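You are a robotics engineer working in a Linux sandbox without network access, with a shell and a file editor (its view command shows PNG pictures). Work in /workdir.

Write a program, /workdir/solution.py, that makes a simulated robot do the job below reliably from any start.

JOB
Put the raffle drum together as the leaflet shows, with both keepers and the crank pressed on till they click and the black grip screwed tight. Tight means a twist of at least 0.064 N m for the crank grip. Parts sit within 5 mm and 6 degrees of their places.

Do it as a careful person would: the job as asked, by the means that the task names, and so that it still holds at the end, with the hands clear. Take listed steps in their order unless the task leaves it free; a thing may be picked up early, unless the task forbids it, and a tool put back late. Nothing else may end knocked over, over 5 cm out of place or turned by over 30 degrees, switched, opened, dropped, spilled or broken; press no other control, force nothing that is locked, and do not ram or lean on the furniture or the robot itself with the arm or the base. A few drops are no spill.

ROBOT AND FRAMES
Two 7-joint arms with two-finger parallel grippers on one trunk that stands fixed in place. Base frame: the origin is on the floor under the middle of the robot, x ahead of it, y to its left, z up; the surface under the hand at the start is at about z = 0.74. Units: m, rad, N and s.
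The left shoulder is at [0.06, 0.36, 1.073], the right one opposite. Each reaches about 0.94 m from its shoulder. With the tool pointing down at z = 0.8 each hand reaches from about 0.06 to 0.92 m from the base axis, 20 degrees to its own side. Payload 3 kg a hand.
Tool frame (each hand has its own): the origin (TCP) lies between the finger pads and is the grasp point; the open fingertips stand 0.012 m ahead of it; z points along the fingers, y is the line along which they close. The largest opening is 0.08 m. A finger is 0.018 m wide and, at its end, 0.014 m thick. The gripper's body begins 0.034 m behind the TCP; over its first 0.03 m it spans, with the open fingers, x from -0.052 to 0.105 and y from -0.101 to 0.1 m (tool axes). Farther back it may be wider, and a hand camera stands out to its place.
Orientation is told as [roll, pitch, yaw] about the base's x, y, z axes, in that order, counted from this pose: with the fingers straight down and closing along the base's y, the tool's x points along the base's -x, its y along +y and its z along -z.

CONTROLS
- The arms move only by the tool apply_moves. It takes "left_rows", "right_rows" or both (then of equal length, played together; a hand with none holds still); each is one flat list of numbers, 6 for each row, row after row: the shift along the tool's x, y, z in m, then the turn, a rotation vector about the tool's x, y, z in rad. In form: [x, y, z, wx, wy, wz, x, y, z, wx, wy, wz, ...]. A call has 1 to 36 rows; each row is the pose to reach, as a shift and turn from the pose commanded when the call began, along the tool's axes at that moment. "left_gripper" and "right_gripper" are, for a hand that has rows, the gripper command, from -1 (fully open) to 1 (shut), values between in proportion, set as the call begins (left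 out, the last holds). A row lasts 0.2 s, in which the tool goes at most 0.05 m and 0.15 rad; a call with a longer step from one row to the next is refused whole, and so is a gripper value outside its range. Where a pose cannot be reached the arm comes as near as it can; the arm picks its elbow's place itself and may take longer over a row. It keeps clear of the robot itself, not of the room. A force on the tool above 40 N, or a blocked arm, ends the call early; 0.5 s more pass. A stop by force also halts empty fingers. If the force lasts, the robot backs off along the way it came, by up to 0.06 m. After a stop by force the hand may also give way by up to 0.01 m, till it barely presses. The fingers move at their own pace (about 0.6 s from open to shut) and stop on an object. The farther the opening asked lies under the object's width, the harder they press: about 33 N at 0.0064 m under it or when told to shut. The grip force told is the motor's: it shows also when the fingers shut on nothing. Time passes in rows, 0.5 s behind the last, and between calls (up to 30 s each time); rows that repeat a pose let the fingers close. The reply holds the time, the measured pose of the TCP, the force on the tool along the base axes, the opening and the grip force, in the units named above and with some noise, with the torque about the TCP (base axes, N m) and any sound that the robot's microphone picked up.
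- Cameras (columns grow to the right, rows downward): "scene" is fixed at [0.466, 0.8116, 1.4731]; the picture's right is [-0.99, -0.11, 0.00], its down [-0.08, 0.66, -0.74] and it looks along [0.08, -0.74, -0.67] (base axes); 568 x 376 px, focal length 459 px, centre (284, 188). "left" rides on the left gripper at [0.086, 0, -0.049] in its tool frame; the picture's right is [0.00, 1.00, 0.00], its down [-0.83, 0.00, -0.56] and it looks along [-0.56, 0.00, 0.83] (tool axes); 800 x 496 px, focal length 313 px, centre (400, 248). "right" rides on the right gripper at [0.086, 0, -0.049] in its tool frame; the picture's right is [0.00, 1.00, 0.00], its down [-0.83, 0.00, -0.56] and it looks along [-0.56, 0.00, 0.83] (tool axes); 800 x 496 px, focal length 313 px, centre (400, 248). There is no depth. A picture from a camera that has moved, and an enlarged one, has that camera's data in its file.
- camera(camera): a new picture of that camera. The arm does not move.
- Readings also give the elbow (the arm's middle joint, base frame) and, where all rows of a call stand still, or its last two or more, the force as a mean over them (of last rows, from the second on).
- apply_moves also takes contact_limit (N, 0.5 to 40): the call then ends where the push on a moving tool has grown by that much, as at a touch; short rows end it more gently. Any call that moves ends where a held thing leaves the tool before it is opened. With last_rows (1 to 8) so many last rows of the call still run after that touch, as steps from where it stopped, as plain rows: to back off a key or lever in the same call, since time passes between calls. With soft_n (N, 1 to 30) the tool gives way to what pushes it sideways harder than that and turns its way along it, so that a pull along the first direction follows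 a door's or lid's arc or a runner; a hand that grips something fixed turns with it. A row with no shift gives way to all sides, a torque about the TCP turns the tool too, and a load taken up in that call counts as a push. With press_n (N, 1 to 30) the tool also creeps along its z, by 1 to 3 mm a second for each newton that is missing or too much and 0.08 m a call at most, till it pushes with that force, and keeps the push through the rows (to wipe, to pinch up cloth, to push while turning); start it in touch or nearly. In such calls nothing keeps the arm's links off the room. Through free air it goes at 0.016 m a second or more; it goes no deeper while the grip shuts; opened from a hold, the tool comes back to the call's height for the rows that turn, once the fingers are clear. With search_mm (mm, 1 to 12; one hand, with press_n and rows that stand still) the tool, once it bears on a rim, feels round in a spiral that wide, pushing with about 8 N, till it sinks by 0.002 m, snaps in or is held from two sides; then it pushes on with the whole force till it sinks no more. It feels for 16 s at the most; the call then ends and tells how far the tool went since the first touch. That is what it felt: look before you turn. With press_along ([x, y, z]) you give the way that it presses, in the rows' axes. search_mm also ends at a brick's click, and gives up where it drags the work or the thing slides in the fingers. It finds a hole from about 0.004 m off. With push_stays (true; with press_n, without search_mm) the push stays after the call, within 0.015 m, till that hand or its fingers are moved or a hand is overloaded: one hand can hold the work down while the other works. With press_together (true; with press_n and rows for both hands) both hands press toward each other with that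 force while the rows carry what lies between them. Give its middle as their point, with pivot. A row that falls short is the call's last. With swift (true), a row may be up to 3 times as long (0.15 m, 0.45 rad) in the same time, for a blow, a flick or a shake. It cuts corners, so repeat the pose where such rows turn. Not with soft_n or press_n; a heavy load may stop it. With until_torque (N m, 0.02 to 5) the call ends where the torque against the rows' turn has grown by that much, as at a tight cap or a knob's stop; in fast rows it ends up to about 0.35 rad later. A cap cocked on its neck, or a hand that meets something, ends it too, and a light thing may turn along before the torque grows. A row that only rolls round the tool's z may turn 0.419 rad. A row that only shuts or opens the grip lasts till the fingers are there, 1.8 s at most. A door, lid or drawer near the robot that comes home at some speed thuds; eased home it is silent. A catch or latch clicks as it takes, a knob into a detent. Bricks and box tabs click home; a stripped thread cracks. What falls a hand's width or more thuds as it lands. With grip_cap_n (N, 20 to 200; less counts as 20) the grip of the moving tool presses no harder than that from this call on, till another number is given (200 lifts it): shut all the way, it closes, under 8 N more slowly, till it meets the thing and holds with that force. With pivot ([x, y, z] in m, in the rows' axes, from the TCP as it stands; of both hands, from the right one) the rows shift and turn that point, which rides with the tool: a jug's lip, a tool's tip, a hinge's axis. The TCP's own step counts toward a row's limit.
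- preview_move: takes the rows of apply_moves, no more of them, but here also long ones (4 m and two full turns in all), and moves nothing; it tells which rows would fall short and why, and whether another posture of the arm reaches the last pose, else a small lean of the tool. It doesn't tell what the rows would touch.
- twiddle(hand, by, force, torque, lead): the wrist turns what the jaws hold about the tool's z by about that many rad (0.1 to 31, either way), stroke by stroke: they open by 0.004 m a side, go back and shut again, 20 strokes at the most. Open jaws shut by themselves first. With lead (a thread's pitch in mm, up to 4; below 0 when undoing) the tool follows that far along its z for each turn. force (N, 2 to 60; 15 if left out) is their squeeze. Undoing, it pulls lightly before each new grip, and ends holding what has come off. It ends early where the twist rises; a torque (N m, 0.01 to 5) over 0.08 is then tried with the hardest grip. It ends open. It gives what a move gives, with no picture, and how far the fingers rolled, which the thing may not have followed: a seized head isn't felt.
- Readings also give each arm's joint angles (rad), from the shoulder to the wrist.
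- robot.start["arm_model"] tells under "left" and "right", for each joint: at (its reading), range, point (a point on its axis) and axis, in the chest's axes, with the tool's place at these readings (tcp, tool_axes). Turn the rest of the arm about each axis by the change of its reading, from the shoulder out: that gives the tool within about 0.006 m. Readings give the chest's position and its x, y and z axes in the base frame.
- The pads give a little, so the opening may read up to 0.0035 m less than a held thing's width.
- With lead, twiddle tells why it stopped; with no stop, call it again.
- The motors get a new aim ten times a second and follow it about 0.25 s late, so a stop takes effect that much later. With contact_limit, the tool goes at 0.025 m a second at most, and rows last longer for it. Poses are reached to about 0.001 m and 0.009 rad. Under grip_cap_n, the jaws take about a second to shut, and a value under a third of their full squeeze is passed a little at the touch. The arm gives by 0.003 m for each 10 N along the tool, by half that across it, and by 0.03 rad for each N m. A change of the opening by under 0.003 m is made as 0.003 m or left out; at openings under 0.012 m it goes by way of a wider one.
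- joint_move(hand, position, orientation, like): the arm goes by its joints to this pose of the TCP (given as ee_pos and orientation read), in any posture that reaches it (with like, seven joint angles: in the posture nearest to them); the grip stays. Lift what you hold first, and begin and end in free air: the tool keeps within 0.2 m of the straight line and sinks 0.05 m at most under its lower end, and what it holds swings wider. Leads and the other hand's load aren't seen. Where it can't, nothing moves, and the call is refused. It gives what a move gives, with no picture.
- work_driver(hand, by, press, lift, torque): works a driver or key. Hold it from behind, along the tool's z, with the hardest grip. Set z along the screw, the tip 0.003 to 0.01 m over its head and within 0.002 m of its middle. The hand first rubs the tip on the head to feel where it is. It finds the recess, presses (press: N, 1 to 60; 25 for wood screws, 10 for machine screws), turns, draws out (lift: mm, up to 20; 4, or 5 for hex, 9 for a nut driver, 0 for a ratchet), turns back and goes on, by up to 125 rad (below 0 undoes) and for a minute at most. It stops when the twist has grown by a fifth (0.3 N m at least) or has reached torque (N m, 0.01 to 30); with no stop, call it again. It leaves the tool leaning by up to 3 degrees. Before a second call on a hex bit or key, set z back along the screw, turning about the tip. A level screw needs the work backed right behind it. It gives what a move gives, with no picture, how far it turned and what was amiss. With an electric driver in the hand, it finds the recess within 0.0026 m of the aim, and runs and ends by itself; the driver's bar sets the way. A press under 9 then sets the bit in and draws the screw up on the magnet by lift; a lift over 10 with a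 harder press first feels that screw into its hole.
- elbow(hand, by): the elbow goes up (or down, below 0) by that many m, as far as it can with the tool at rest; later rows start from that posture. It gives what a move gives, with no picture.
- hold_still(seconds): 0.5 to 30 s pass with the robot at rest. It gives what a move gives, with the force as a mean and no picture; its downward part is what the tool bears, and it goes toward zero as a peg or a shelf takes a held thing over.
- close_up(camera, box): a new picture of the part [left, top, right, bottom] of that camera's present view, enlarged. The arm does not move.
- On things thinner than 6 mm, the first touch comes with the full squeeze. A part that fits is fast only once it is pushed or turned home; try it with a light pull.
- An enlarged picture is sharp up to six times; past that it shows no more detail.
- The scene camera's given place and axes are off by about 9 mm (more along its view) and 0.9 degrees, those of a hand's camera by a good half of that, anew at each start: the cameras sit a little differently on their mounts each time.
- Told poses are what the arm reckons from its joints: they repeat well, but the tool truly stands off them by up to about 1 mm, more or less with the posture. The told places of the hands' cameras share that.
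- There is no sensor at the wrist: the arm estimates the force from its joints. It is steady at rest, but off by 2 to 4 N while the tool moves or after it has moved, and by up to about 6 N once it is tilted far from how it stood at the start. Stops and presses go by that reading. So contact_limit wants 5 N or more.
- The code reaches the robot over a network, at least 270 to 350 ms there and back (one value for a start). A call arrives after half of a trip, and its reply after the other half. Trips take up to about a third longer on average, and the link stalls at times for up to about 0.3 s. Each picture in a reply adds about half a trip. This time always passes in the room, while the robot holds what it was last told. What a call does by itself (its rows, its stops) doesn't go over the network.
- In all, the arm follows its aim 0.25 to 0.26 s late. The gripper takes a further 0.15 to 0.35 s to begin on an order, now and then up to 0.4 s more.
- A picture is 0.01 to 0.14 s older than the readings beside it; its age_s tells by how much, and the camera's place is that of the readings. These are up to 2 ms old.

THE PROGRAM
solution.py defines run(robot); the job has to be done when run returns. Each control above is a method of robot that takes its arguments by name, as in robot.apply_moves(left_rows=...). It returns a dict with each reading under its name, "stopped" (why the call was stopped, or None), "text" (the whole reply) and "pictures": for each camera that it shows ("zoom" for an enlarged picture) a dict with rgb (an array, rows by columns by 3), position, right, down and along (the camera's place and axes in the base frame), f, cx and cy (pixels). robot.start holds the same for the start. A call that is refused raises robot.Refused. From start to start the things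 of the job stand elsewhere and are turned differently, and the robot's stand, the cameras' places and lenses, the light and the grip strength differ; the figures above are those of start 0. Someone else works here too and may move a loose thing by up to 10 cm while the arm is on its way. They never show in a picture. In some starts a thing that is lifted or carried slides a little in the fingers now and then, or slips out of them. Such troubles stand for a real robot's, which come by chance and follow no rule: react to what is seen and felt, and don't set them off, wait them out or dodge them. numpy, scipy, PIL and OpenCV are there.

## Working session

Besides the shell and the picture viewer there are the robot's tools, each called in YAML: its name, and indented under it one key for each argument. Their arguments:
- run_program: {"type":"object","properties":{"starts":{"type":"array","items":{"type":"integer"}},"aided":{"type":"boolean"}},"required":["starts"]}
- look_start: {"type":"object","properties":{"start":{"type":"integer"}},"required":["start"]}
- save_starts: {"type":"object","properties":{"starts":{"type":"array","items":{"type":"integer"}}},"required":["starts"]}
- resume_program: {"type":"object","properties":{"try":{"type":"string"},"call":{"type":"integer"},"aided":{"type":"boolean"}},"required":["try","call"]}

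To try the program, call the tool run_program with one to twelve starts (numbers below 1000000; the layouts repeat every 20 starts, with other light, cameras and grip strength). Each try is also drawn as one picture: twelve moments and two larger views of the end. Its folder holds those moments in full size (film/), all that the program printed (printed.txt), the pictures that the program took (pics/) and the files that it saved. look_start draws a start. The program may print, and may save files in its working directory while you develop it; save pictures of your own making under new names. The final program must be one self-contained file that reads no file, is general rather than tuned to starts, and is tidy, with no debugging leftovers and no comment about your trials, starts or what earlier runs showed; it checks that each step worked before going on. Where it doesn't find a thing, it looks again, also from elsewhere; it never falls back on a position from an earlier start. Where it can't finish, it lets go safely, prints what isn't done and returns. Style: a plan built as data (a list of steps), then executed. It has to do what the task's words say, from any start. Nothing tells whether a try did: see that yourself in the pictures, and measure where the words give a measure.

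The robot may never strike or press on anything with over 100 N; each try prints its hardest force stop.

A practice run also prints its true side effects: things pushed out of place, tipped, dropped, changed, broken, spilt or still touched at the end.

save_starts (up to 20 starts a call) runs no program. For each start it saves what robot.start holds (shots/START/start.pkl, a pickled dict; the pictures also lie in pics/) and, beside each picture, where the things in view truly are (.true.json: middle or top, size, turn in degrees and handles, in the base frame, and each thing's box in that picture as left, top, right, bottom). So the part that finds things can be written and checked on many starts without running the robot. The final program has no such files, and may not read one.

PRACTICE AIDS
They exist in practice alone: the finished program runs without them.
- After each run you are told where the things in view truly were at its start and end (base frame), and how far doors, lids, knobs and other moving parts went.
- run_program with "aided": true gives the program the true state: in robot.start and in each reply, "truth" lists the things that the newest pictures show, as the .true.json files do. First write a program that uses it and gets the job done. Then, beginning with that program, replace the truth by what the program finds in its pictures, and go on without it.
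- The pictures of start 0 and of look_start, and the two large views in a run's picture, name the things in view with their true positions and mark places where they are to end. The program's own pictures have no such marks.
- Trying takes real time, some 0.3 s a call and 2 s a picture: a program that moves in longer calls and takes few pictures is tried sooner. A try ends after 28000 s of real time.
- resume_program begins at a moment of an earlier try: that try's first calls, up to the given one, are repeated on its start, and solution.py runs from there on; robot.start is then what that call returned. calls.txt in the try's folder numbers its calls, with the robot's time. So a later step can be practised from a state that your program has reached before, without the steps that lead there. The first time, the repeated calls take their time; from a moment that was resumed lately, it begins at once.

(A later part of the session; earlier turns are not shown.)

```bash
cd /workdir && ls -la . dev && wc -l dev/m*.py
```

```text
.:
total 68
drwxr-xr-x  8 agent agent  4096 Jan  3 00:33 .
drwxr-xr-x 22 root  root   4096 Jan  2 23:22 ..
drwxr-xr-x  2 agent agent  4096 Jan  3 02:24 __pycache__
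drwxr-xr-x  3 agent agent  4096 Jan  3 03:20 dev
drwxr-xr-x  2 agent agent  4096 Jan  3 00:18 pics
drwxr-xr-x 44 agent agent  4096 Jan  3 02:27 runs
drwxr-xr-x 22 agent agent  4096 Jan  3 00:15 shots
-rw-r--r--  1 agent agent 27009 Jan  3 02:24 solution.py
drwxr-xr-x  3 agent agent  4096 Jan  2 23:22 start0
-rw-r--r--  1 agent agent   569 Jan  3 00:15 tab.py

dev:
total 236
drwxr-xr-x 3 agent agent  4096 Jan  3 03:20 .
drwxr-xr-x 8 agent agent  4096 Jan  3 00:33 ..
-rwxr-xr-x 1 agent agent   100 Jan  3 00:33 build.sh
-rw-r--r-- 1 agent agent  5422 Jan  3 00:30 cal005.pk
drwxr-xr-x 2 agent agent  4096 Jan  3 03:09 data
-rw-r--r-- 1 agent agent  1461 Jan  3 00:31 fix005.pk
-rw-r--r-- 1 agent agent  2325 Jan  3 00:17 lib0.py
-rw-r--r-- 1 agent agent  7781 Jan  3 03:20 m1_geom.py
-rw-r--r-- 1 agent agent  8430 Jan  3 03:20 m2_parts.py
-rw-r--r-- 1 agent agent  8570 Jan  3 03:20 m3_vision.py
-rw-r--r-- 1 agent agent  9699 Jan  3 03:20 m4_arm.py
-rw-r--r-- 1 agent agent  9056 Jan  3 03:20 m5_find.py
-rw-r--r-- 1 agent agent 19239 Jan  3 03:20 m6_plan.py
-rw-r--r-- 1 agent agent   674 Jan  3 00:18 mont.py
-rw-r--r-- 1 agent agent   772 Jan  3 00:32 t1.py
-rw-r--r-- 1 agent agent   528 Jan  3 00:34 t2.py
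-rw-r--r-- 1 agent agent   588 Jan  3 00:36 t3.py
-rw-r--r-- 1 agent agent   714 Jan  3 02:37 t_a.py
-rw-r--r-- 1 agent agent  1620 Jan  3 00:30 t_cal.py
-rw-r--r-- 1 agent agent  5100 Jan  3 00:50 t_dim.py
-rw-r--r-- 1 agent agent  1064 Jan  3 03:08 t_find.py
-rw-r--r-- 1 agent agent  3883 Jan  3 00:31 t_pad.py
-rw-r--r-- 1 agent agent  4291 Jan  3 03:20 t_plan.py
-rw-r--r-- 1 agent agent   840 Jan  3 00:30 t_res.py
-rw-r--r-- 1 agent agent  1217 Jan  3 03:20 t_sv.py
-rw-r--r-- 1 agent agent   635 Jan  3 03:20 t_top.py
-rw-r--r-- 1 agent agent  1187 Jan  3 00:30 tools.py
-rw-r--r-- 1 agent agent  2523 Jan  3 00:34 x1.py
-rw-r--r-- 1 agent agent  1125 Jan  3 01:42 x10.py
-rw-r--r-- 1 agent agent   509 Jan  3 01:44 x11.py
-rw-r--r-- 1 agent agent   913 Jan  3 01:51 x12.py
-rw-r--r-- 1 agent agent   524 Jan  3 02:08 x13.py
-rw-r--r-- 1 agent agent   333 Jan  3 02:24 x14.py
-rw-r--r-- 1 agent agent   764 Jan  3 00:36 x2.py
-rw-r--r-- 1 agent agent  1006 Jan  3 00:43 x3.py
-rw-r--r-- 1 agent agent  3108 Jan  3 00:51 x4.py
-rw-r--r-- 1 agent agent  1213 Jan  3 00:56 x5.py
-rw-r--r-- 1 agent agent  1107 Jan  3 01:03 x6.py
-rw-r--r-- 1 agent agent  2504 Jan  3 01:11 x7.py
-rw-r--r-- 1 agent agent  1896 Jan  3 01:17 x8.py
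-rw-r--r-- 1 agent agent  2287 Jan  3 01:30 x9.py
-rw-r--r-- 1 agent agent  6772 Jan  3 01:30 x_lib.py
  210 dev/m1_geom.py
  175 dev/m2_parts.py
  185 dev/m3_vision.py
  201 dev/m4_arm.py
  170 dev/m5_find.py
  380 dev/m6_plan.py
   12 dev/mont.py
 1333 total
```

```bash
cd /workdir && cat dev/m1_geom.py dev/m2_parts.py
```

```text
"""Puts the raffle drum together with two arms.

The parts are found, and every step is checked, by fitting drawings of the parts to the hand cameras'
pictures. The job itself is the list PLAN at the end of this file.
"""
import copy
import heapq
import itertools
from dataclasses import dataclass, field, replace
from functools import cache, cached_property, partial

import cv2
import numpy as np
from scipy.sparse import coo_matrix
from scipy.sparse.csgraph import dijkstra
from scipy.spatial import ConvexHull
from scipy.spatial.transform import Rotation

MM = 0.001
DEG = np.pi / 180
X, Y, Z = np.eye(3)


# ---------------------------------------------------------------- poses and solids

def unit(v):
    v = np.asarray(v, float)
    return v / np.maximum(np.linalg.norm(v, axis=-1, keepdims=True), 1e-12)


def wrap(angle, period=2 * np.pi):
    return (angle + period / 2) % period - period / 2


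def pose(position=(0, 0, 0), turn=(0, 0, 0)):
    """A 4x4 pose from a position and a rotation vector or matrix."""
    T = np.eye(4)
    T[:3, :3] = turn if np.ndim(turn) == 2 else cv2.Rodrigues(np.array(turn, float))[0]
    T[:3, 3] = position
    return T


def frame(position, z, x):
    """The pose with the given z axis whose x axis is nearest to the given one."""
    z = unit(z)
    y = unit(np.cross(z, x))
    return pose(position, np.c_[np.cross(y, z), y, z])


def spin(axis, angle):
    return pose(turn=np.asarray(axis, float) * angle)


def inv(T):
    return pose(-T[:3, :3].T @ T[:3, 3], T[:3, :3].T)


def apply(T, points):
    return np.asarray(points, float) @ T[:3, :3].T + T[:3, 3]


def twist(T):
    return np.r_[T[:3, 3], Rotation.from_matrix(T[:3, :3]).as_rotvec()]


def gap(A, B):
    """Distance and angle between two poses."""
    d = twist(inv(A) @ B)
    return np.linalg.norm(d[:3]), np.linalg.norm(d[3:])


def blend(A, B, share):
    d = twist(inv(A) @ B) * share
    return A @ pose(d[:3], d[3:])


def heading(v):
    return np.arctan2(v[1], v[0])


def turns(axis, angles):
    """Rotation matrices about the y (1) or z (2) axis."""
    c, s = np.cos(angles), np.sin(angles)
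    R = np.zeros(np.shape(angles) + (3, 3))
    i, j = (axis + 1) % 3, (axis + 2) % 3
    R[..., axis, axis] = 1
    R[..., i, i] = R[..., j, j] = c
    R[..., i, j], R[..., j, i] = -s, s
    return R


def spread(points, count):
    """The indices of so many points, chosen far apart."""
    chosen, distance = [0], np.full(len(points), np.inf)
    while len(chosen) < min(count, len(points)):
        distance = np.minimum(distance, np.linalg.norm(points - points[chosen[-1]], axis=1))
        chosen.append(distance.argmax())
    return chosen


class Convex:
    """A convex piece, given by its corners in mm."""

    def __init__(self, corners):
        self.corners = np.asarray(corners, float) * MM
        hull = ConvexHull(self.corners)
        self.planes = np.unique(hull.equations.round(6) + 0.0, axis=0)
        self.edges = []
        for i, (simplex, others) in enumerate(zip(hull.simplices, hull.neighbors)):
            for k, j in enumerate(others):
                n1, n2 = hull.equations[[i, j], :3]
                if i < j and n1 @ n2 < 0.99999:
                    self.edges.append((*self.corners[np.delete(simplex, k)], n1, n2))

    def distance(self, points):
        return (points @ self.planes[:, :3].T + self.planes[:, 3]).max(-1)

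    def blocks(self, eye, points, grow):
        """Which sight lines from the eye to the points pass through the piece."""
        at_eye = self.planes[:, :3] @ eye + self.planes[:, 3] - grow
        rate = (points - eye) @ self.planes[:, :3].T
        rate[np.abs(rate) < 1e-12] = 1e-12
        t = -at_eye / rate
        enter = np.where(rate < 0, t, 0).max(1).clip(min=0)
        return enter < np.where(rate > 0, t, 1).min(1).clip(max=1)


def box(xs, ys, zs):
    return Convex(list(itertools.product(xs, ys, zs)))


def prism(outline, axis, span):
    return Convex([np.insert(np.array(p, float), axis, s) for p in outline for s in span])


def lathe(profile, axis, centre=(0, 0), sides=32):
    """A turned piece from (place along the axis, radius) pairs."""
    angles = np.arange(sides) * 2 * np.pi / sides
    ring = np.c_[np.cos(angles), np.sin(angles)]
    return Convex(np.vstack([np.insert(ring * r + centre, axis, s, axis=1) for s, r in profile]))


def opening(xs, ys, z, up=1):
    """The four rim edges of a rectangular hole in a face normal to z."""
    corners = np.array([(xs[0], ys[0], z), (xs[1], ys[0], z), (xs[1], ys[1], z), (xs[0], ys[1], z)]) * MM
    return [(a, b, Z * up, Z * up) for a, b in zip(corners, np.roll(corners, -1, 0))]


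class Solid:
    """A union of convex pieces, with points along its edges for fitting it to pictures."""

    def __init__(self, pieces, rims=(), spacing=1.0):
        self.pieces = pieces
        self.corners = np.vstack([p.corners for p in pieces] + [rim[0] for rim in rims])
        self.centre = (self.corners.min(0) + self.corners.max(0)) / 2
        self.half_size = self.corners.max(0) - self.centre
        self.radius = np.linalg.norm(self.corners - self.centre, axis=1).max()
        blocks = []
        for owner, edges in [(p, p.edges) for p in pieces] + [(None, rims)] * bool(rims):
            rows = []
            for a, b, n1, n2 in edges:
                count = max(1, round(np.linalg.norm(b - a) / (spacing * MM)))
                along = (np.arange(count)[:, None] + 0.5) / count
                rows.append(np.c_[a + along * (b - a), np.tile(np.r_[unit(b - a), n1, n2], (count, 1))])
            rows = np.vstack(rows)
            at, n1, n2 = rows[:, :3], rows[:, 6:9], rows[:, 9:]
            seam = np.zeros(len(rows), bool)
            cos = np.sum(n1 * n2, 1, keepdims=True)
            for other in pieces:
                if owner is not None and other is not owner:
                    for n, m in ((n1, n2), (n2, n1)):
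                        seam |= other.distance(at + 0.05 * MM * (n - unit(m - cos * n))) < 0
            blocks.append(rows[~seam])
        self.at, self.along, self.n1, self.n2 = np.split(np.vstack(blocks), 4, axis=1)
        cos = np.sum(self.n1 * self.n2, 1)
        self.sharp = (cos < 0.8) | (cos > 0.999999)

    @cached_property
    def probes(self):
        """Points spread over the edges, for measuring gaps."""
        return np.vstack([self.corners[spread(self.corners, 40)], self.at[spread(self.at, 130)]])

    def distance(self, points):
        return np.min([piece.distance(points) for piece in self.pieces], axis=0)

    def hides(self, eye, points, grow):
        hidden = np.zeros(len(points), bool)
        for piece in self.pieces:
            hidden |= piece.blocks(eye, points, grow)
        return hidden

    def seen_edges(self, eye):
        """Edge points in sight of the eye, their directions, and which of them are outline."""
        sight = unit(eye - self.at)
        c1, c2 = np.sum(sight * self.n1, 1), np.sum(sight * self.n2, 1)
        outline = (c1 > 0) != (c2 > 0)
        chosen = np.flatnonzero(outline | (self.sharp & (np.minimum(c1, c2) > 0.12)))
        chosen = chosen[~self.hides(eye, self.at[chosen], -0.03 * MM)]
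        return self.at[chosen], self.along[chosen], outline[chosen]


def clearance(solid, T, other, S, enough):
    """The gap between two placed solids, or `enough` if it is wider."""
    M = inv(S) @ T
    if np.linalg.norm(apply(M, solid.centre) - other.centre) < solid.radius + other.radius + enough:
        for body, points in ((other, apply(M, solid.probes)), (solid, apply(inv(M), other.probes))):
            near = np.all(np.abs(points - body.centre) < body.half_size + max(enough, 0), axis=1)
            if near.any():
                enough = min(enough, body.distance(points[near]).min())
    return enough


# ---------------------------------------------------------------- the kit (drawn in mm)

def mirrored(outline):
    return [outline, [(-a, b) for a, b in outline]]


BASE = Solid([box((-125, 125), (-75, 75), (2, 26))],
             opening((-98.5, -85.7), (-10.4, 30.4), 26) + opening((85.7, 98.5), (-10.4, 30.4), 26)
             + opening((-60.8, 60.8), (-61.6, -54.5), 26), spacing=3)
POST = Solid([prism(outline, 0, (-6, 6)) for outline in [
    [(-18.5, -19), (18.5, -19), (20, -17.5), (20, 0), (-20, 0), (-20, -17.5)],
    [(-27, 0), (27, 0), (15, 96), (-15, 96)],
    *mirrored([(4.5, 96), (15, 96), (15, 124), (6.8, 124), (4.5, 120)])]], spacing=1.5)

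SIGN = Solid([prism(sum(mirrored([(60, 0), (60, 32), (57, 35.9), (51, 38.8), (42, 41.6), (30, 43.8), (15, 45.3),
                                  (0, 45.8)]), []), 1, (-3, 3))], spacing=1.5)
REST = Solid([box((-30, 30), (-18, 18), (0, 13.5))], spacing=1.5)
SQUARE_END = Solid([box((103, 120), (-2.8, 2.8), (-2.8, 2.8))], spacing=0.5)
HEXAGON = np.array([(np.cos(a), np.sin(a)) for a in np.arange(6) * 60 * DEG])
DRUM = Solid([prism(HEXAGON * 63.1, 0, (-60, -56)), prism(HEXAGON * 63.1, 0, (56, 60)),
              prism(HEXAGON * 61.5, 0, (-56, 56)),
              lathe([(-85, 11), (-60, 11)], 0), lathe([(60, 11), (85, 11)], 0),
              lathe([(-103, 4), (-85, 4)], 0), lathe([(85, 4), (103, 4)], 0),
              *SQUARE_END.pieces], spacing=1.5)
HATCH = Solid([], opening((-41.2, 41.2), (-23.2, 23.2), 54.5) + opening((-38.8, 38.8), (-20.8, 20.8), 54.5))
KEEPER = Solid([box((-8.85, 8.85), (-17.85, 17.85), (0, 16))],
               opening((-6.4, 6.4), (-15.4, 15.4), 0, up=-1), spacing=0.6)
CRANK = Solid([lathe([(0, 10), (18, 10)], 2), box((-6.2, 6.2), (-63.7, -7), (0, 9)),
               lathe([(9, 2.9), (19.2, 2.9), (20, 2.1)], 2, centre=(0, -55))],
              opening((-3.3, 3.3), (-3.3, 3.3), 18), spacing=0.8)
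GRIP_PROFILE = [(0, 9.8), (11, 9.9), (15, 10.45), (25, 12.5), (34.5, 12.5), (39.7, 9)]
GRIP = Solid([lathe(pair, 2, sides=48) for pair in zip(GRIP_PROFILE, GRIP_PROFILE[1:])])


def printed_line(a, b):
    """A line on the leaflet's leaning board, between two points given across and up the board."""
    board = pose((0, -0.0965, 0.0015), X * 63 * DEG)
    return (*apply(board, np.array([(*a, 0.1), (*b, 0.1)]) * MM), board[:3, 2], board[:3, 2])


LEAFLET = Solid([prism([(-96.5, 1.5), (-94, 0), (41, 264.6), (38.3, 266)], 0, (-210, 210))],
                [printed_line((u, 10), (u, 273)) for u in (-67, 67)]
                + [printed_line((-200, v), (200, v)) for v in (98, 186, 273)], spacing=5)


def pad_outline(side):
    corners = np.array([
        (-7.62, 7.92, -7.21), (-8.41, -0.01, -6.63), (-8.23, -0.16, -0.29), (-8.23, 1.4, 1.99),
        (-8.45, -0.08, 4.41), (-8.15, -0.03, 7.99), (-5.72, -0.15, 10.24), (-2.65, 0.11, 11.21),
        (0.84, 0.75, 10.19), (2.92, -0.26, 10.57), (6.31, -0.09, 10.53), (6.85, 10.36, 10.22),
        (9.18, 9.31, 7.17), (9.28, 9.26, -7.03), (9.56, 7.9, -7.21)])
    corners = (corners + (0.4, 40, 0)) * (1, side, 1) * MM
    return [(a, b, X, X) for a, b in zip(corners, np.roll(corners, -1, 0))]


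OPEN_PADS = Solid([], pad_outline(1) + pad_outline(-1), spacing=0.4)
FINGER = Solid([prism(sum(mirrored([(9, -7), (9, 8), (5, 11.5)]), []), 1, (0, 14.5)),
                prism([(7.5, -7), (16, -7), (26.5, -23), (26.5, -35), (11, -35)], 0, (-10.5, 10.5))], spacing=3)
PALM = Solid([
    Convex([(x * sx, y * sy, z) for x, y, z in [(20, 101, -34), (32, 104, -100)]
            for sx in (-1, 1) for sy in (-1, 1)]),
    box((-53, -27), (-19, 19), (-88, -50)),
    prism([(112, -73), (96, -49), (70, -64), (87, -90)], 1, (-21, 21)),
    prism([(80, -70), (85, -85), (30, -105), (30, -90)], 1, (-8, 8))], spacing=8)


def gripper(T, opening):
    return [(PALM, T)] + [(FINGER, T @ side @ pose((0, opening / 2, 0))) for side in HALF_TURNS]


@dataclass(eq=False)
class Grasp:
    """The tool's pose on a part. Only `final` grasps serve to put the part in its place."""
    G: np.ndarray
    width: float
    opening: float
    cost: float
    final: bool


def pinches(point, approach, camera_sides, width, tilts=(0,), play=16, cost=0.0, final=False):
    """Grasps at a point (mm), for each side that the camera may be on and each tilt about the pads' axis."""
    return [Grasp(frame(np.array(point) * MM, approach, side) @ spin(Y, tilt * DEG), width * MM,
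                  (width + play) * MM, cost + abs(tilt - tilts[0]) / 25, final)
            for side in camera_sides for tilt in tilts]


@dataclass(eq=False)
class Kind:
    """A sort of thing: the merit that a sighting of it needs, how it can lie (the usual way first), the turns
    that leave it the same, its grasps, its colour, and the mark that tells its two ends apart."""
    name: str
    solid: Solid
    merit: float
    rests: list
    twins: list = field(default_factory=lambda: [pose()])
    grasps: list = field(default_factory=list)
    tone: str = None
    mark: Solid = None


HALF_TURNS = [pose(), spin(Z, np.pi)]
LEAFLETS = Kind("leaflet", LEAFLET, 0.9, [pose()])
BASES = Kind("base", BASE, 1.35, [pose()])
RESTS = Kind("sign rest", REST, 1.35, [pose()])
POSTS = Kind("post", POST, 1.3, [pose((0, 0, 0.006), Y * -90 * DEG)], HALF_TURNS,
             pinches((0, 0, 114), -Z, [X], 30, (0, 15, -15, 30, -30), final=True)
             + pinches((7.7, 0, 35), -X, [Z, -Z], 46, (0, 20, -20, 35, -35)))
SIGNS = Kind("sign", SIGN, 1.7, [pose((0, 0, 0.005))], HALF_TURNS,
             pinches((0, 0, 36), -Z, [X], 6, (0, 15, -15, 30, -30), final=True), "yellow")
DRUMS = Kind("drum", DRUM, 1.0, [pose((0, 0, 0.0546))], [spin(X, k * 60 * DEG) for k in range(6)],
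             pinches((-72.7, 0, 7), -Z, [-X], 22, (-24, -32), play=24, final=True)
             + pinches((72.7, 0, 7), -Z, [X], 22, (-24, -32), play=24, final=True), mark=SQUARE_END)
KEEPERS = Kind("keeper", KEEPER, 1.75, [pose()], HALF_TURNS,
               pinches((0, 0, 13.7), -Z, [X], 35.6, (0, 15, -15, 28, -28), play=14, final=True)
               + pinches((0, 0, 13.7), -Z, [Y], 17.7, (0, 25, -25), play=14), "yellow")
CRANKS = Kind("crank", CRANK, 1.6, [pose()], [pose()],
              pinches((0, 0, 17), -Z, [Y], 19.5, (0, -15, 15, -28, 28), play=14, final=True)
              + pinches((0, 0, 17), -Z, [-Y], 19.5, (0, -15, 15, -28, 28), play=14), "yellow")
GRIPS = Kind("grip", GRIP, 1.75, [pose((0, 0, 0.0097), Y * -84 * DEG)], [spin(Z, k * 90 * DEG) for k in range(4)],
             pinches((0, 0, 32), -Z, [X], 24, final=True)
             + pinches((3.5, 0, 5), -X, [-Z, Z], 19.5, (0, 20, -20), play=18), "black")

POST_HOLDS = pinches((0, 0, 105), -Z, [X, -X], 30, (0, 15, -15, 30, -30), play=20)
HUB_HOLDS = pinches((-72.7, 0, 7), -Z, [-X], 22, (-24, -32), play=24)
CRANK_HOLDS = pinches((0, 0, 18), -Z, [Y, -Y], 19.5, play=14)


@dataclass(eq=False)
class Joint:
    """How a part goes onto its host: down the z axis of one of the seats, the last `depth` mm of it in touch.

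    `play` is how far it may sit off its seat (mm and degrees, its own axes)."""
    part: Kind
    host: Kind
    seats: list
    depth: float
    play: tuple
    fastening: str = "loose"
    steadied: bool = False


MORTISE = Joint(POSTS, BASES, [pose((x, 0.010, 0.026)) for x in (-0.092, 0.092)], 19, (1, 1, 1, 0.5, 1.5, 0.7))
SLOT = Joint(SIGNS, BASES, [pose((0, -0.058, 0.017))], 9, (1, 1, 1, 3, 1, 1))
FORKS = Joint(DRUMS, BASES, [pose((0, 0.010, 0.126))], 35, (1, 1, 1, 15, 0.4, 0.4))
FORK_TOP = Joint(KEEPERS, POSTS, [pose((0, 0, 0.113))], 11, (1, 1, 1, 1, 1, 1), "click")
SQUARE = Joint(CRANKS, DRUMS, [frame((0.103, 0, 0), X, Y)], 17, (1, 1, 1, 0.5, 0.5, 10), "click", steadied=True)
STUD = Joint(GRIPS, CRANKS, [pose((0, -0.055, 0.009))], 11, (1, 1, 2, 1, 1, 0.01), "thread", steadied=True)


@dataclass(eq=False)
class Thing:
    """A thing and its place: on the table, in an arm's fingers or on its host (the `parent`); None if unknown."""
    kind: Kind
    place: np.ndarray = None
    parent: object = None
    joint: Joint = None
    seat: np.ndarray = None

    @property
    def T(self):
        return self.place if self.parent is None else self.parent.T @ self.place

    @T.setter
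    def T(self, T):
        self.place = T if self.parent is None else inv(self.parent.T) @ T

    @property
    def body(self):
        return self.kind.solid, self.T

    def lose(self):
        self.place = self.parent = self.joint = self.seat = None
```

```bash
cd /workdir && cat dev/m3_vision.py dev/m4_arm.py
```

```text
# ---------------------------------------------------------------- fitting solids to pictures

MOUNT = pose((0.0864, 0, -0.049), np.c_[Y, unit([-0.8268, 0, -0.5625]), unit([-0.5625, 0, 0.8268])])


class View:
    """A picture and the camera that took it; `fix` corrects the camera's told place.

    `scene` names the placed solids that may hide one another in it."""

    def __init__(self, picture, fix):
        self.rgb = cv2.GaussianBlur(np.asarray(picture["rgb"], np.float32), (0, 0), 0.8)
        self.f = float(picture["f"])
        self.middle = np.array([picture["cx"], picture["cy"]]) - 0.5
        self.size = np.array(self.rgb.shape[1::-1])
        self.told = frame(picture["position"], picture["along"], picture["right"])
        self.fix = fix
        self.scene = {}

    def onto(self, thing):
        """The same view, in which all but that thing are screens."""
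        view = copy.copy(self)
        view.scene = {name: body for name, body in self.scene.items() if name is not thing}
        return view

    @property
    def screens(self):
        return self.scene.values()

    @property
    def camera(self):
        return self.told @ self.fix

    @property
    def tool(self):
        return self.told @ inv(MOUNT)

    def project(self, points):
        local = apply(inv(self.camera), points)
        return self.f * local[..., :2] / np.maximum(local[..., 2:], 1e-3) + self.middle

    def inside(self, pixels, border=0):
        return np.all((pixels >= border) & (pixels <= self.size - 1 - border), axis=-1)

    def sample(self, pixels):
        return cv2.remap(self.rgb, pixels.astype(np.float32), None, cv2.INTER_LINEAR,
                         borderMode=cv2.BORDER_REPLICATE)

    def hidden(self, points, bodies, grow=1 * MM):
        out = np.zeros(len(points), bool)
        for solid, T in bodies:
            back = inv(T)
            out |= solid.hides(apply(back, self.camera[:3, 3]), apply(back, points), grow)
        return out

    def covered(self, bodies, grow=0):
        """A mask of the pixels that the placed solids cover."""
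        mask = np.zeros(self.rgb.shape[:2], np.uint8)
        for solid, T in bodies:
            for piece in solid.pieces:
                corners = self.project(apply(T, piece.corners)).clip(-1e4, 1e4).round().astype(np.int32)
                cv2.fillConvexPoly(mask, cv2.convexHull(corners), 1)
        return cv2.dilate(mask, np.ones((2 * grow + 1,) * 2)) > 0

    @cached_property
    def tones(self):
        """Masks of the yellow and the black pixels, judged against the colour of the table."""
        table = np.median(self.rgb[:int(0.6 * self.size[1]):4, ::4], axis=(0, 1))
        r, g, b = np.moveaxis(np.log((self.rgb + 12) / (table + 12)), 2, 0)
        return {"yellow": (g - b > 0.3) & (r - g < 0.6 * (g - b)),
                "black": (r + g < -1.5) & (r - g < 0.12) & (g - b < 0.08)}


class Matches:
    """For the edge points of a solid in one view, the picture's edges within `reach` pixels."""

    def __init__(self, view, solid, T, reach, most=450):
        self.view = view
        at, along, outline = solid.seen_edges(apply(inv(T), view.camera[:3, 3]))
        points = apply(T, at)
        pixels = view.project(points)
        tangent = view.project(apply(T, at + 0.1 * MM * along)) - pixels
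        keep = np.flatnonzero(view.inside(pixels, 4) & ~view.hidden(points, view.screens))
        self.share = len(keep) / max(len(at), 1)
        keep = keep[np.unique(np.linspace(0, len(keep) - 1, min(most, len(keep))).astype(int))]
        self.at, self.outline, pixels, tangent = at[keep], outline[keep], pixels[keep], unit(tangent[keep])
        self.normal = tangent[:, ::-1] * (1, -1)
        self.places = self.strength = np.zeros((0, 3))
        if not len(keep):
            return
        steps = np.arange(-reach - 2, reach + 3)
        grid = pixels[:, None] + steps[:, None] * self.normal[:, None]
        profile = sum(view.sample(grid + k * tangent[:, None]) for k in (-2, 0, 2)) / 3
        profile *= 10 / np.sqrt(profile.mean(1, keepdims=True) + 10)
        slope = np.linalg.norm(profile[:, 2:] - profile[:, :-2], axis=2) / 2
        left, mid, right = slope[:, :-2], slope[:, 1:-1], slope[:, 2:]
        peak = (mid >= left) & (mid > right) & (mid > np.maximum(2.0, 0.25 * mid.max(1, keepdims=True)))
        offset = steps[2:-2] + 0.5 * (left - right) / np.minimum(left - 2 * mid + right, -1e-6)
        best = np.argsort(-mid * peak, axis=1)[:, :3]
        self.strength = np.take_along_axis(mid * peak, best, 1)
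        self.places = np.where(self.strength > 0, np.take_along_axis(offset, best, 1), 1e4)
        self.places += np.sum(pixels * self.normal, 1, keepdims=True)

    def misses(self, T):
        """Pixel distances to the nearest edges, their weights, and their rates by the pose."""
        view = self.view
        to_camera = inv(view.camera) @ T
        p = apply(to_camera, self.at)
        flat = p[:, :2] / p[:, 2:]
        all_misses = np.sum((view.f * flat + view.middle) * self.normal, 1, keepdims=True) - self.places
        nearest = np.abs(all_misses).argmin(1)[:, None]
        miss = np.take_along_axis(all_misses, nearest, 1)[:, 0]
        strength = np.take_along_axis(self.strength, nearest, 1)[:, 0]
        rate = np.c_[self.normal, -np.sum(self.normal * flat, 1)] * view.f / p[:, 2:]
        own = rate @ to_camera[:3, :3]
        weight = np.minimum(strength / 10, 1) * np.where(self.outline, 1, 0.6)
        return miss, weight, np.c_[own, np.cross(self.at, own)]


def trust(miss, width):
    return (1 - np.minimum((miss / width) ** 2, 1)) ** 2


@dataclass(order=True)
class Fit:
    T: np.ndarray = field(compare=False)
    score: float
    share: float


def fit(solid, guess, views, slack, axes=None, reach=4 * MM, fine=0.4 * MM):
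    """Moves a solid till its edges lie on the pictures' edges.

    `slack` is how far the guess may be off (mm along, degrees about the `axes`, by default the solid's
    own). The score is the share of the edge points in sight that found an edge."""
    T = guess
    A = np.eye(4) if axes is None else inv(axes) @ guess
    to_axes = np.kron(np.eye(2), A[:3, :3])
    to_axes[:3, 3:] = np.cross(A[:3, 3], A[:3, :3].T).T
    to_axes /= (np.repeat([MM, DEG], 3) * slack)[:, None]
    stiffness = to_axes.T @ to_axes
    scales = [v.f / max(np.linalg.norm(apply(T, solid.centre) - v.camera[:3, 3]), 0.03) for v in views]
    rounds = max(2, int(np.ceil(np.log(reach / fine) / np.log(1.7))) + 1)
    for width in [*np.geomspace(reach, fine, rounds), fine]:
        widths = [max(width * s, 2.0) for s in scales]
        matches = [Matches(v, solid, T, int(w + 2)) for v, w in zip(views, widths)]
        for _ in range(3):
            H, g = stiffness.copy(), stiffness @ twist(inv(guess) @ T)
            for m, w in zip(matches, widths):
                miss, weight, J = m.misses(T)
                weight = weight * trust(miss, w * 1.2) / (2 + 0.3 * w) ** 2
                H += J.T @ (J * weight[:, None])
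                g += J.T @ (miss * weight)
            step = -np.linalg.solve(H, g)
            T = T @ pose(step[:3], step[3:])
    hits = np.concatenate([np.abs(m.misses(T)[0]) < 0.75 * w for m, w in zip(matches, widths)])
    return Fit(T, float(hits.mean()) if len(hits) > 15 else 0.0, max(m.share for m in matches))


def evidence(solid, T, views, within=()):
    """Above zero where the pictures show most of the solid's edges at just that pose."""
    total = 0.0
    for view in views:
        width = max(1.2, 0.8 * MM * view.f / np.linalg.norm(apply(T, solid.centre) - view.camera[:3, 3]))
        matches = Matches(view, solid, T, int(width + 2))
        miss, weight, _ = matches.misses(T)
        in_sight = ~view.hidden(apply(T, matches.at), within, -0.2 * MM)
        total += np.sum(((np.abs(miss) < width) * np.minimum(3 * weight, 1) - 0.45)[in_sight])
    return total


def locate_camera(pictures, fix, reach, steps=0):
    """Corrects a hand camera's place on its mount from the outlines of the open pads."""
    views = [View(p, fix) for p in pictures]
    for view in views:
        view.told = MOUNT
    best = Fit(np.eye(4), 0, 0)
    for shift in sorted(itertools.product(range(-steps, steps + 1), repeat=3), key=np.linalg.norm):
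        guess = pose(MOUNT[:3, :3] @ (np.array(shift) * (1, 1, 2) * reach))
        best = max(best, fit(OPEN_PADS, guess, views, (10, 10, 10, 0.6, 0.6, 0.6), reach=reach, fine=0.2 * MM))
        if best.score > 0.9:
            break
    return inv(MOUNT) @ inv(best.T) @ MOUNT @ fix, best.score


# ---------------------------------------------------------------- the arms

DOWN = pose(turn=np.diag([-1.0, 1, -1]))


class Setback(Exception):
    """A check has failed; the step may be tried again."""


class Kinematics:
    """An arm whose joints turn about z, y, z, y, z, y, z when it stands straight up."""

    AXES = (2, 1, 2, 1, 2, 1, 2)

    def __init__(self, model, chest):
        points, axes = np.array(model["point"] + [model["tcp"]]), unit(model["axis"])
        for i, angle in enumerate(model["at"]):
            R = Rotation.from_rotvec(-angle * axes[i]).as_matrix()
            points[i + 1:] = (points[i + 1:] - points[i]) @ R.T + points[i]
            axes[i + 1:] = axes[i + 1:] @ R.T
        self.signs = np.sign(axes[range(7), self.AXES])
        self.shoulder = points[0] + chest
        self.upper, self.fore, self.hand = (np.diff(points[[0, 3, 5, 7]], axis=0)) * (1, 0, 1)
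        self.low, self.high = np.array(model["range"]).T

    def links(self, q):
        """The poses of elbow, wrist and tool."""
        R = list(itertools.accumulate([turns(a, v) for a, v in zip(self.AXES, q * self.signs)], np.matmul))
        elbow = self.shoulder + R[2] @ self.upper
        wrist = elbow + R[3] @ self.fore
        return pose(elbow, R[3]), pose(wrist, R[4]), pose(wrist + R[5] @ self.hand, R[6])

    def tool(self, q):
        return self.links(q)[2]

    def balls(self, q):
        """Centres and radii of balls that enclose the arm behind the gripper."""
        elbow, wrist, tool = self.links(q)
        balls = [(elbow, (0, 0.035, 0), 0.075), (elbow, (0, -0.035, 0), 0.075)]
        balls += [(wrist, (0, 0, z), 0.062) for z in (-0.3, -0.22, 0)]
        balls += [(wrist, (0, side * y, z), r) for side in (-1, 1)
                  for y, z, r in ((0.075, 0, 0.055), (0.08, -0.07, 0.04), (0.06, -0.14, 0.04))]
        balls += [(tool, (0, 0, z), 0.052) for z in (-0.13, -0.17, -0.21, -0.24)]
        balls += [(tool, (0.045, side * 0.045, -0.125), 0.03) for side in (-1, 1)]
        return np.array([(*apply(T, centre), radius) for T, centre, radius in balls])

    def leeway(self, q):
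        """How far (rad) postures are from the joints' ends and from the stretched arm."""
        return np.minimum(np.minimum(q - self.low, self.high - q).min(-1), (q[..., 3] - 0.55) * 0.7)

    def postures(self, T, leeway=0.05):
        """Joint angles that put the tool at T, sampled over the last joint's range."""
        q7 = np.tile(np.arange(self.low[6], self.high[6], 0.02) * self.signs[6], 2)
        branch = np.repeat([1, -1], len(q7) // 2)
        R6 = T[:3, :3] @ turns(2, -q7)
        reach = T[:3, 3] - R6 @ self.hand - self.shoulder
        l1, l2 = np.linalg.norm(self.upper), np.linalg.norm(self.fore)
        with np.errstate(invalid="ignore"):
            bend = np.arccos((np.sum(reach ** 2, 1) - l1 ** 2 - l2 ** 2) / (2 * l1 * l2))
            q4 = bend + np.arctan2(*self.upper[::2]) - np.arctan2(*self.fore[::2])
            a = turns(1, -q4) @ self.upper + self.fore
            b = np.einsum("nji,nj->ni", R6, reach)
            q6 = branch * np.arccos(a[:, 2] / np.hypot(b[:, 0], b[:, 2])) - np.arctan2(b[:, 0], b[:, 2])
        c = np.einsum("nij,nj->ni", turns(1, q6), b)
        q5 = np.arctan2(a[:, 1], a[:, 0]) - np.arctan2(c[:, 1], c[:, 0])
        R3 = R6 @ turns(1, -q6) @ turns(2, -q5) @ turns(1, -q4)
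        q = np.vstack([np.c_[np.arctan2(s * R3[:, 1, 2], s * R3[:, 0, 2]), s * np.arccos(R3[:, 2, 2].clip(-1, 1)),
                             np.arctan2(s * R3[:, 2, 1], -s * R3[:, 2, 0]), q4, q5, q6, q7] for s in (1, -1)])
        q = q[~np.isnan(q).any(1)] * self.signs
        middle = (self.low + self.high) / 2
        q = wrap(q - middle) + middle
        return q[self.leeway(q) > leeway]

    def nearest(self, T, q, leeway=0.05):
        """The posture for T that the arm takes when it comes from q on a short way, or None."""
        Q = self.postures(T, leeway)
        distance = np.linalg.norm(Q - q, axis=1)
        if len(Q) and distance.min() < 0.5 + np.dot(gap(self.tool(q), T), (7, 1.5)):
            return Q[distance.argmin()]

    def easiest(self, T):
        Q = self.postures(T)
        return Q[self.strain(Q).argmin()]

    def strain(self, q):
        """A cost that favours postures with the elbow up and the joints far from their ends."""
        return 0.25 / (self.leeway(q) + 0.05) + 0.6 * q[..., 2] ** 2 + 0.3 * q[..., 0] ** 2


class Arm:
    """One arm with its gripper and camera. It keeps count of the pose last commanded, since rows start there."""

    def __init__(self, robot, name, readings):
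        self.robot, self.name, self.readings = robot, name, readings
        self.kin = Kinematics(readings["arm_model"][name], readings["chest position"])
        self.side = np.sign(self.kin.shoulder[1])
        self.parked = self.kin.easiest(pose((0.36, 0.5 * self.side, 1.12)) @ DOWN)
        self.fix = np.eye(4)
        self.aim = self.T
        self.grasp = self.load = self.way_out = None

    def reading(self, name):
        return np.array(self.readings[f"{self.name}_{name}"])

    @property
    def T(self):
        return pose(self.reading("ee_pos"), Rotation.from_euler("xyz", self.reading("orientation")).as_matrix()) @ DOWN

    @property
    def q(self):
        return self.reading("joint angles")

    @property
    def width(self):
        return float(self.reading("width"))

    def resistance(self, way):
        return -self.reading("ft_force") @ way

    def call(self, control, **arguments):
        reply = control(**arguments)
        self.readings.update(reply)
        if reply["stopped"]:
            self.aim = self.T
        if self.load and self.width < self.grasp.width / 3:
            thing, self.load, self.grasp = self.load, None, None
            thing.lose()
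            raise Setback(f"the {thing.kind.name} slipped out of the fingers")
        return reply

    def follow(self, poses, pace=25 * MM, touch=None):
        """Goes through the poses on straight lines. With `touch` (N), tells whether a touch ended it."""
        path = [self.aim]
        for T in poses:
            start = path[-1]
            count = int(np.ceil(max(*np.divide(gap(start, T), (pace, 0.085)), 1)))
            path += [blend(start, T, (i + 1) / count) for i in range(count)]
        options = {"contact_limit": touch} if touch else {}
        for first in range(1, len(path), 36):
            rows = [twist(inv(self.aim) @ T) for T in path[first:first + 36]]
            self.aim = path[first:first + 36][-1]
            stopped = self.call(self.robot.apply_moves, **{f"{self.name}_rows": np.ravel(rows).tolist()},
                                **options)["stopped"]
            if stopped and not touch:
                raise Setback(f"the {self.name} arm was stopped: {stopped}")
            if stopped:
                return True
            if np.any(np.greater(gap(self.T, self.aim), (0.025, 0.12))):
                self.swing(self.q)
                raise Setback(f"the {self.name} arm fell short of its aim")
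        return False

    def jaws(self, opening):
        command = float(np.clip(1 - opening / 0.04, -1, 1))
        self.call(self.robot.apply_moves, **{f"{self.name}_rows": [0.0] * 6, f"{self.name}_gripper": command})

    def swing(self, q, splits=3):
        """Goes to a posture by the joints, in parts that are short enough to be accepted."""
        if np.abs(q - self.q)[:6].max() < 0.9:
            T = self.kin.tool(q)
            R = (T @ DOWN)[:3, :3]
            yaw = heading(R[:, 0])
            R = turns(2, -yaw) @ R
            angles = [np.arctan2(-R[1, 2], R[1, 1]), np.arctan2(-R[2, 0], R[0, 0]), yaw]
            before, self.aim = self.aim, T
            try:
                stopped = self.call(self.robot.joint_move, hand=self.name, position=T[:3, 3].tolist(),
                                    orientation=np.array(angles).tolist(), like=q.tolist())["stopped"]
                if stopped:
                    raise Setback(f"the {self.name} arm was stopped: {stopped}")
                return
            except self.robot.Refused as refusal:
                self.aim, splits = before, splits - 1
                if splits < 0:
                    raise Setback(f"the {self.name} arm refused a move: {refusal}") from None
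        self.swing((self.q + q) / 2, splits)
        self.swing(q, splits)

    def picture(self, points=None, zoom=4):
        """The camera's whole picture, or the part of it around some points, enlarged."""
        if points is not None:
            whole = self.robot.start["pictures"][self.name]
            size = np.array(whole["rgb"].shape[1::-1])
            local = apply(inv(self.T @ MOUNT @ self.fix), points)
            pixels = (whole["f"] * local[:, :2] / np.maximum(local[:, 2:], 1e-3) + size / 2).clip(0, size)
            half = size / 2 * max(1 / zoom, *(np.ptp(pixels, axis=0) + 50) / size)
            if half[0] < 0.45 * size[0]:
                middle = ((pixels.min(0) + pixels.max(0)) / 2).clip(half, size - half)
                part = np.r_[middle - half, middle + half].clip(0, np.r_[size, size]).tolist()
                return self.robot.close_up(camera=self.name, box=part)["pictures"]["zoom"]
        return self.robot.camera(camera=self.name)["pictures"][self.name]

    def calibrate(self):
        """Finds how the camera sits on its mount; tells whether that worked."""
        self.jaws(0.08)
        self.fix, _ = locate_camera([self.picture()], np.eye(4), 4 * MM, steps=4)
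        pads = [self.picture(apply(self.T, [(0, y, 0.002)]), zoom=5) for y in (-0.045, 0.045)]
        self.fix, score = locate_camera(pads, self.fix, 1 * MM)
        return score > 0.8
```

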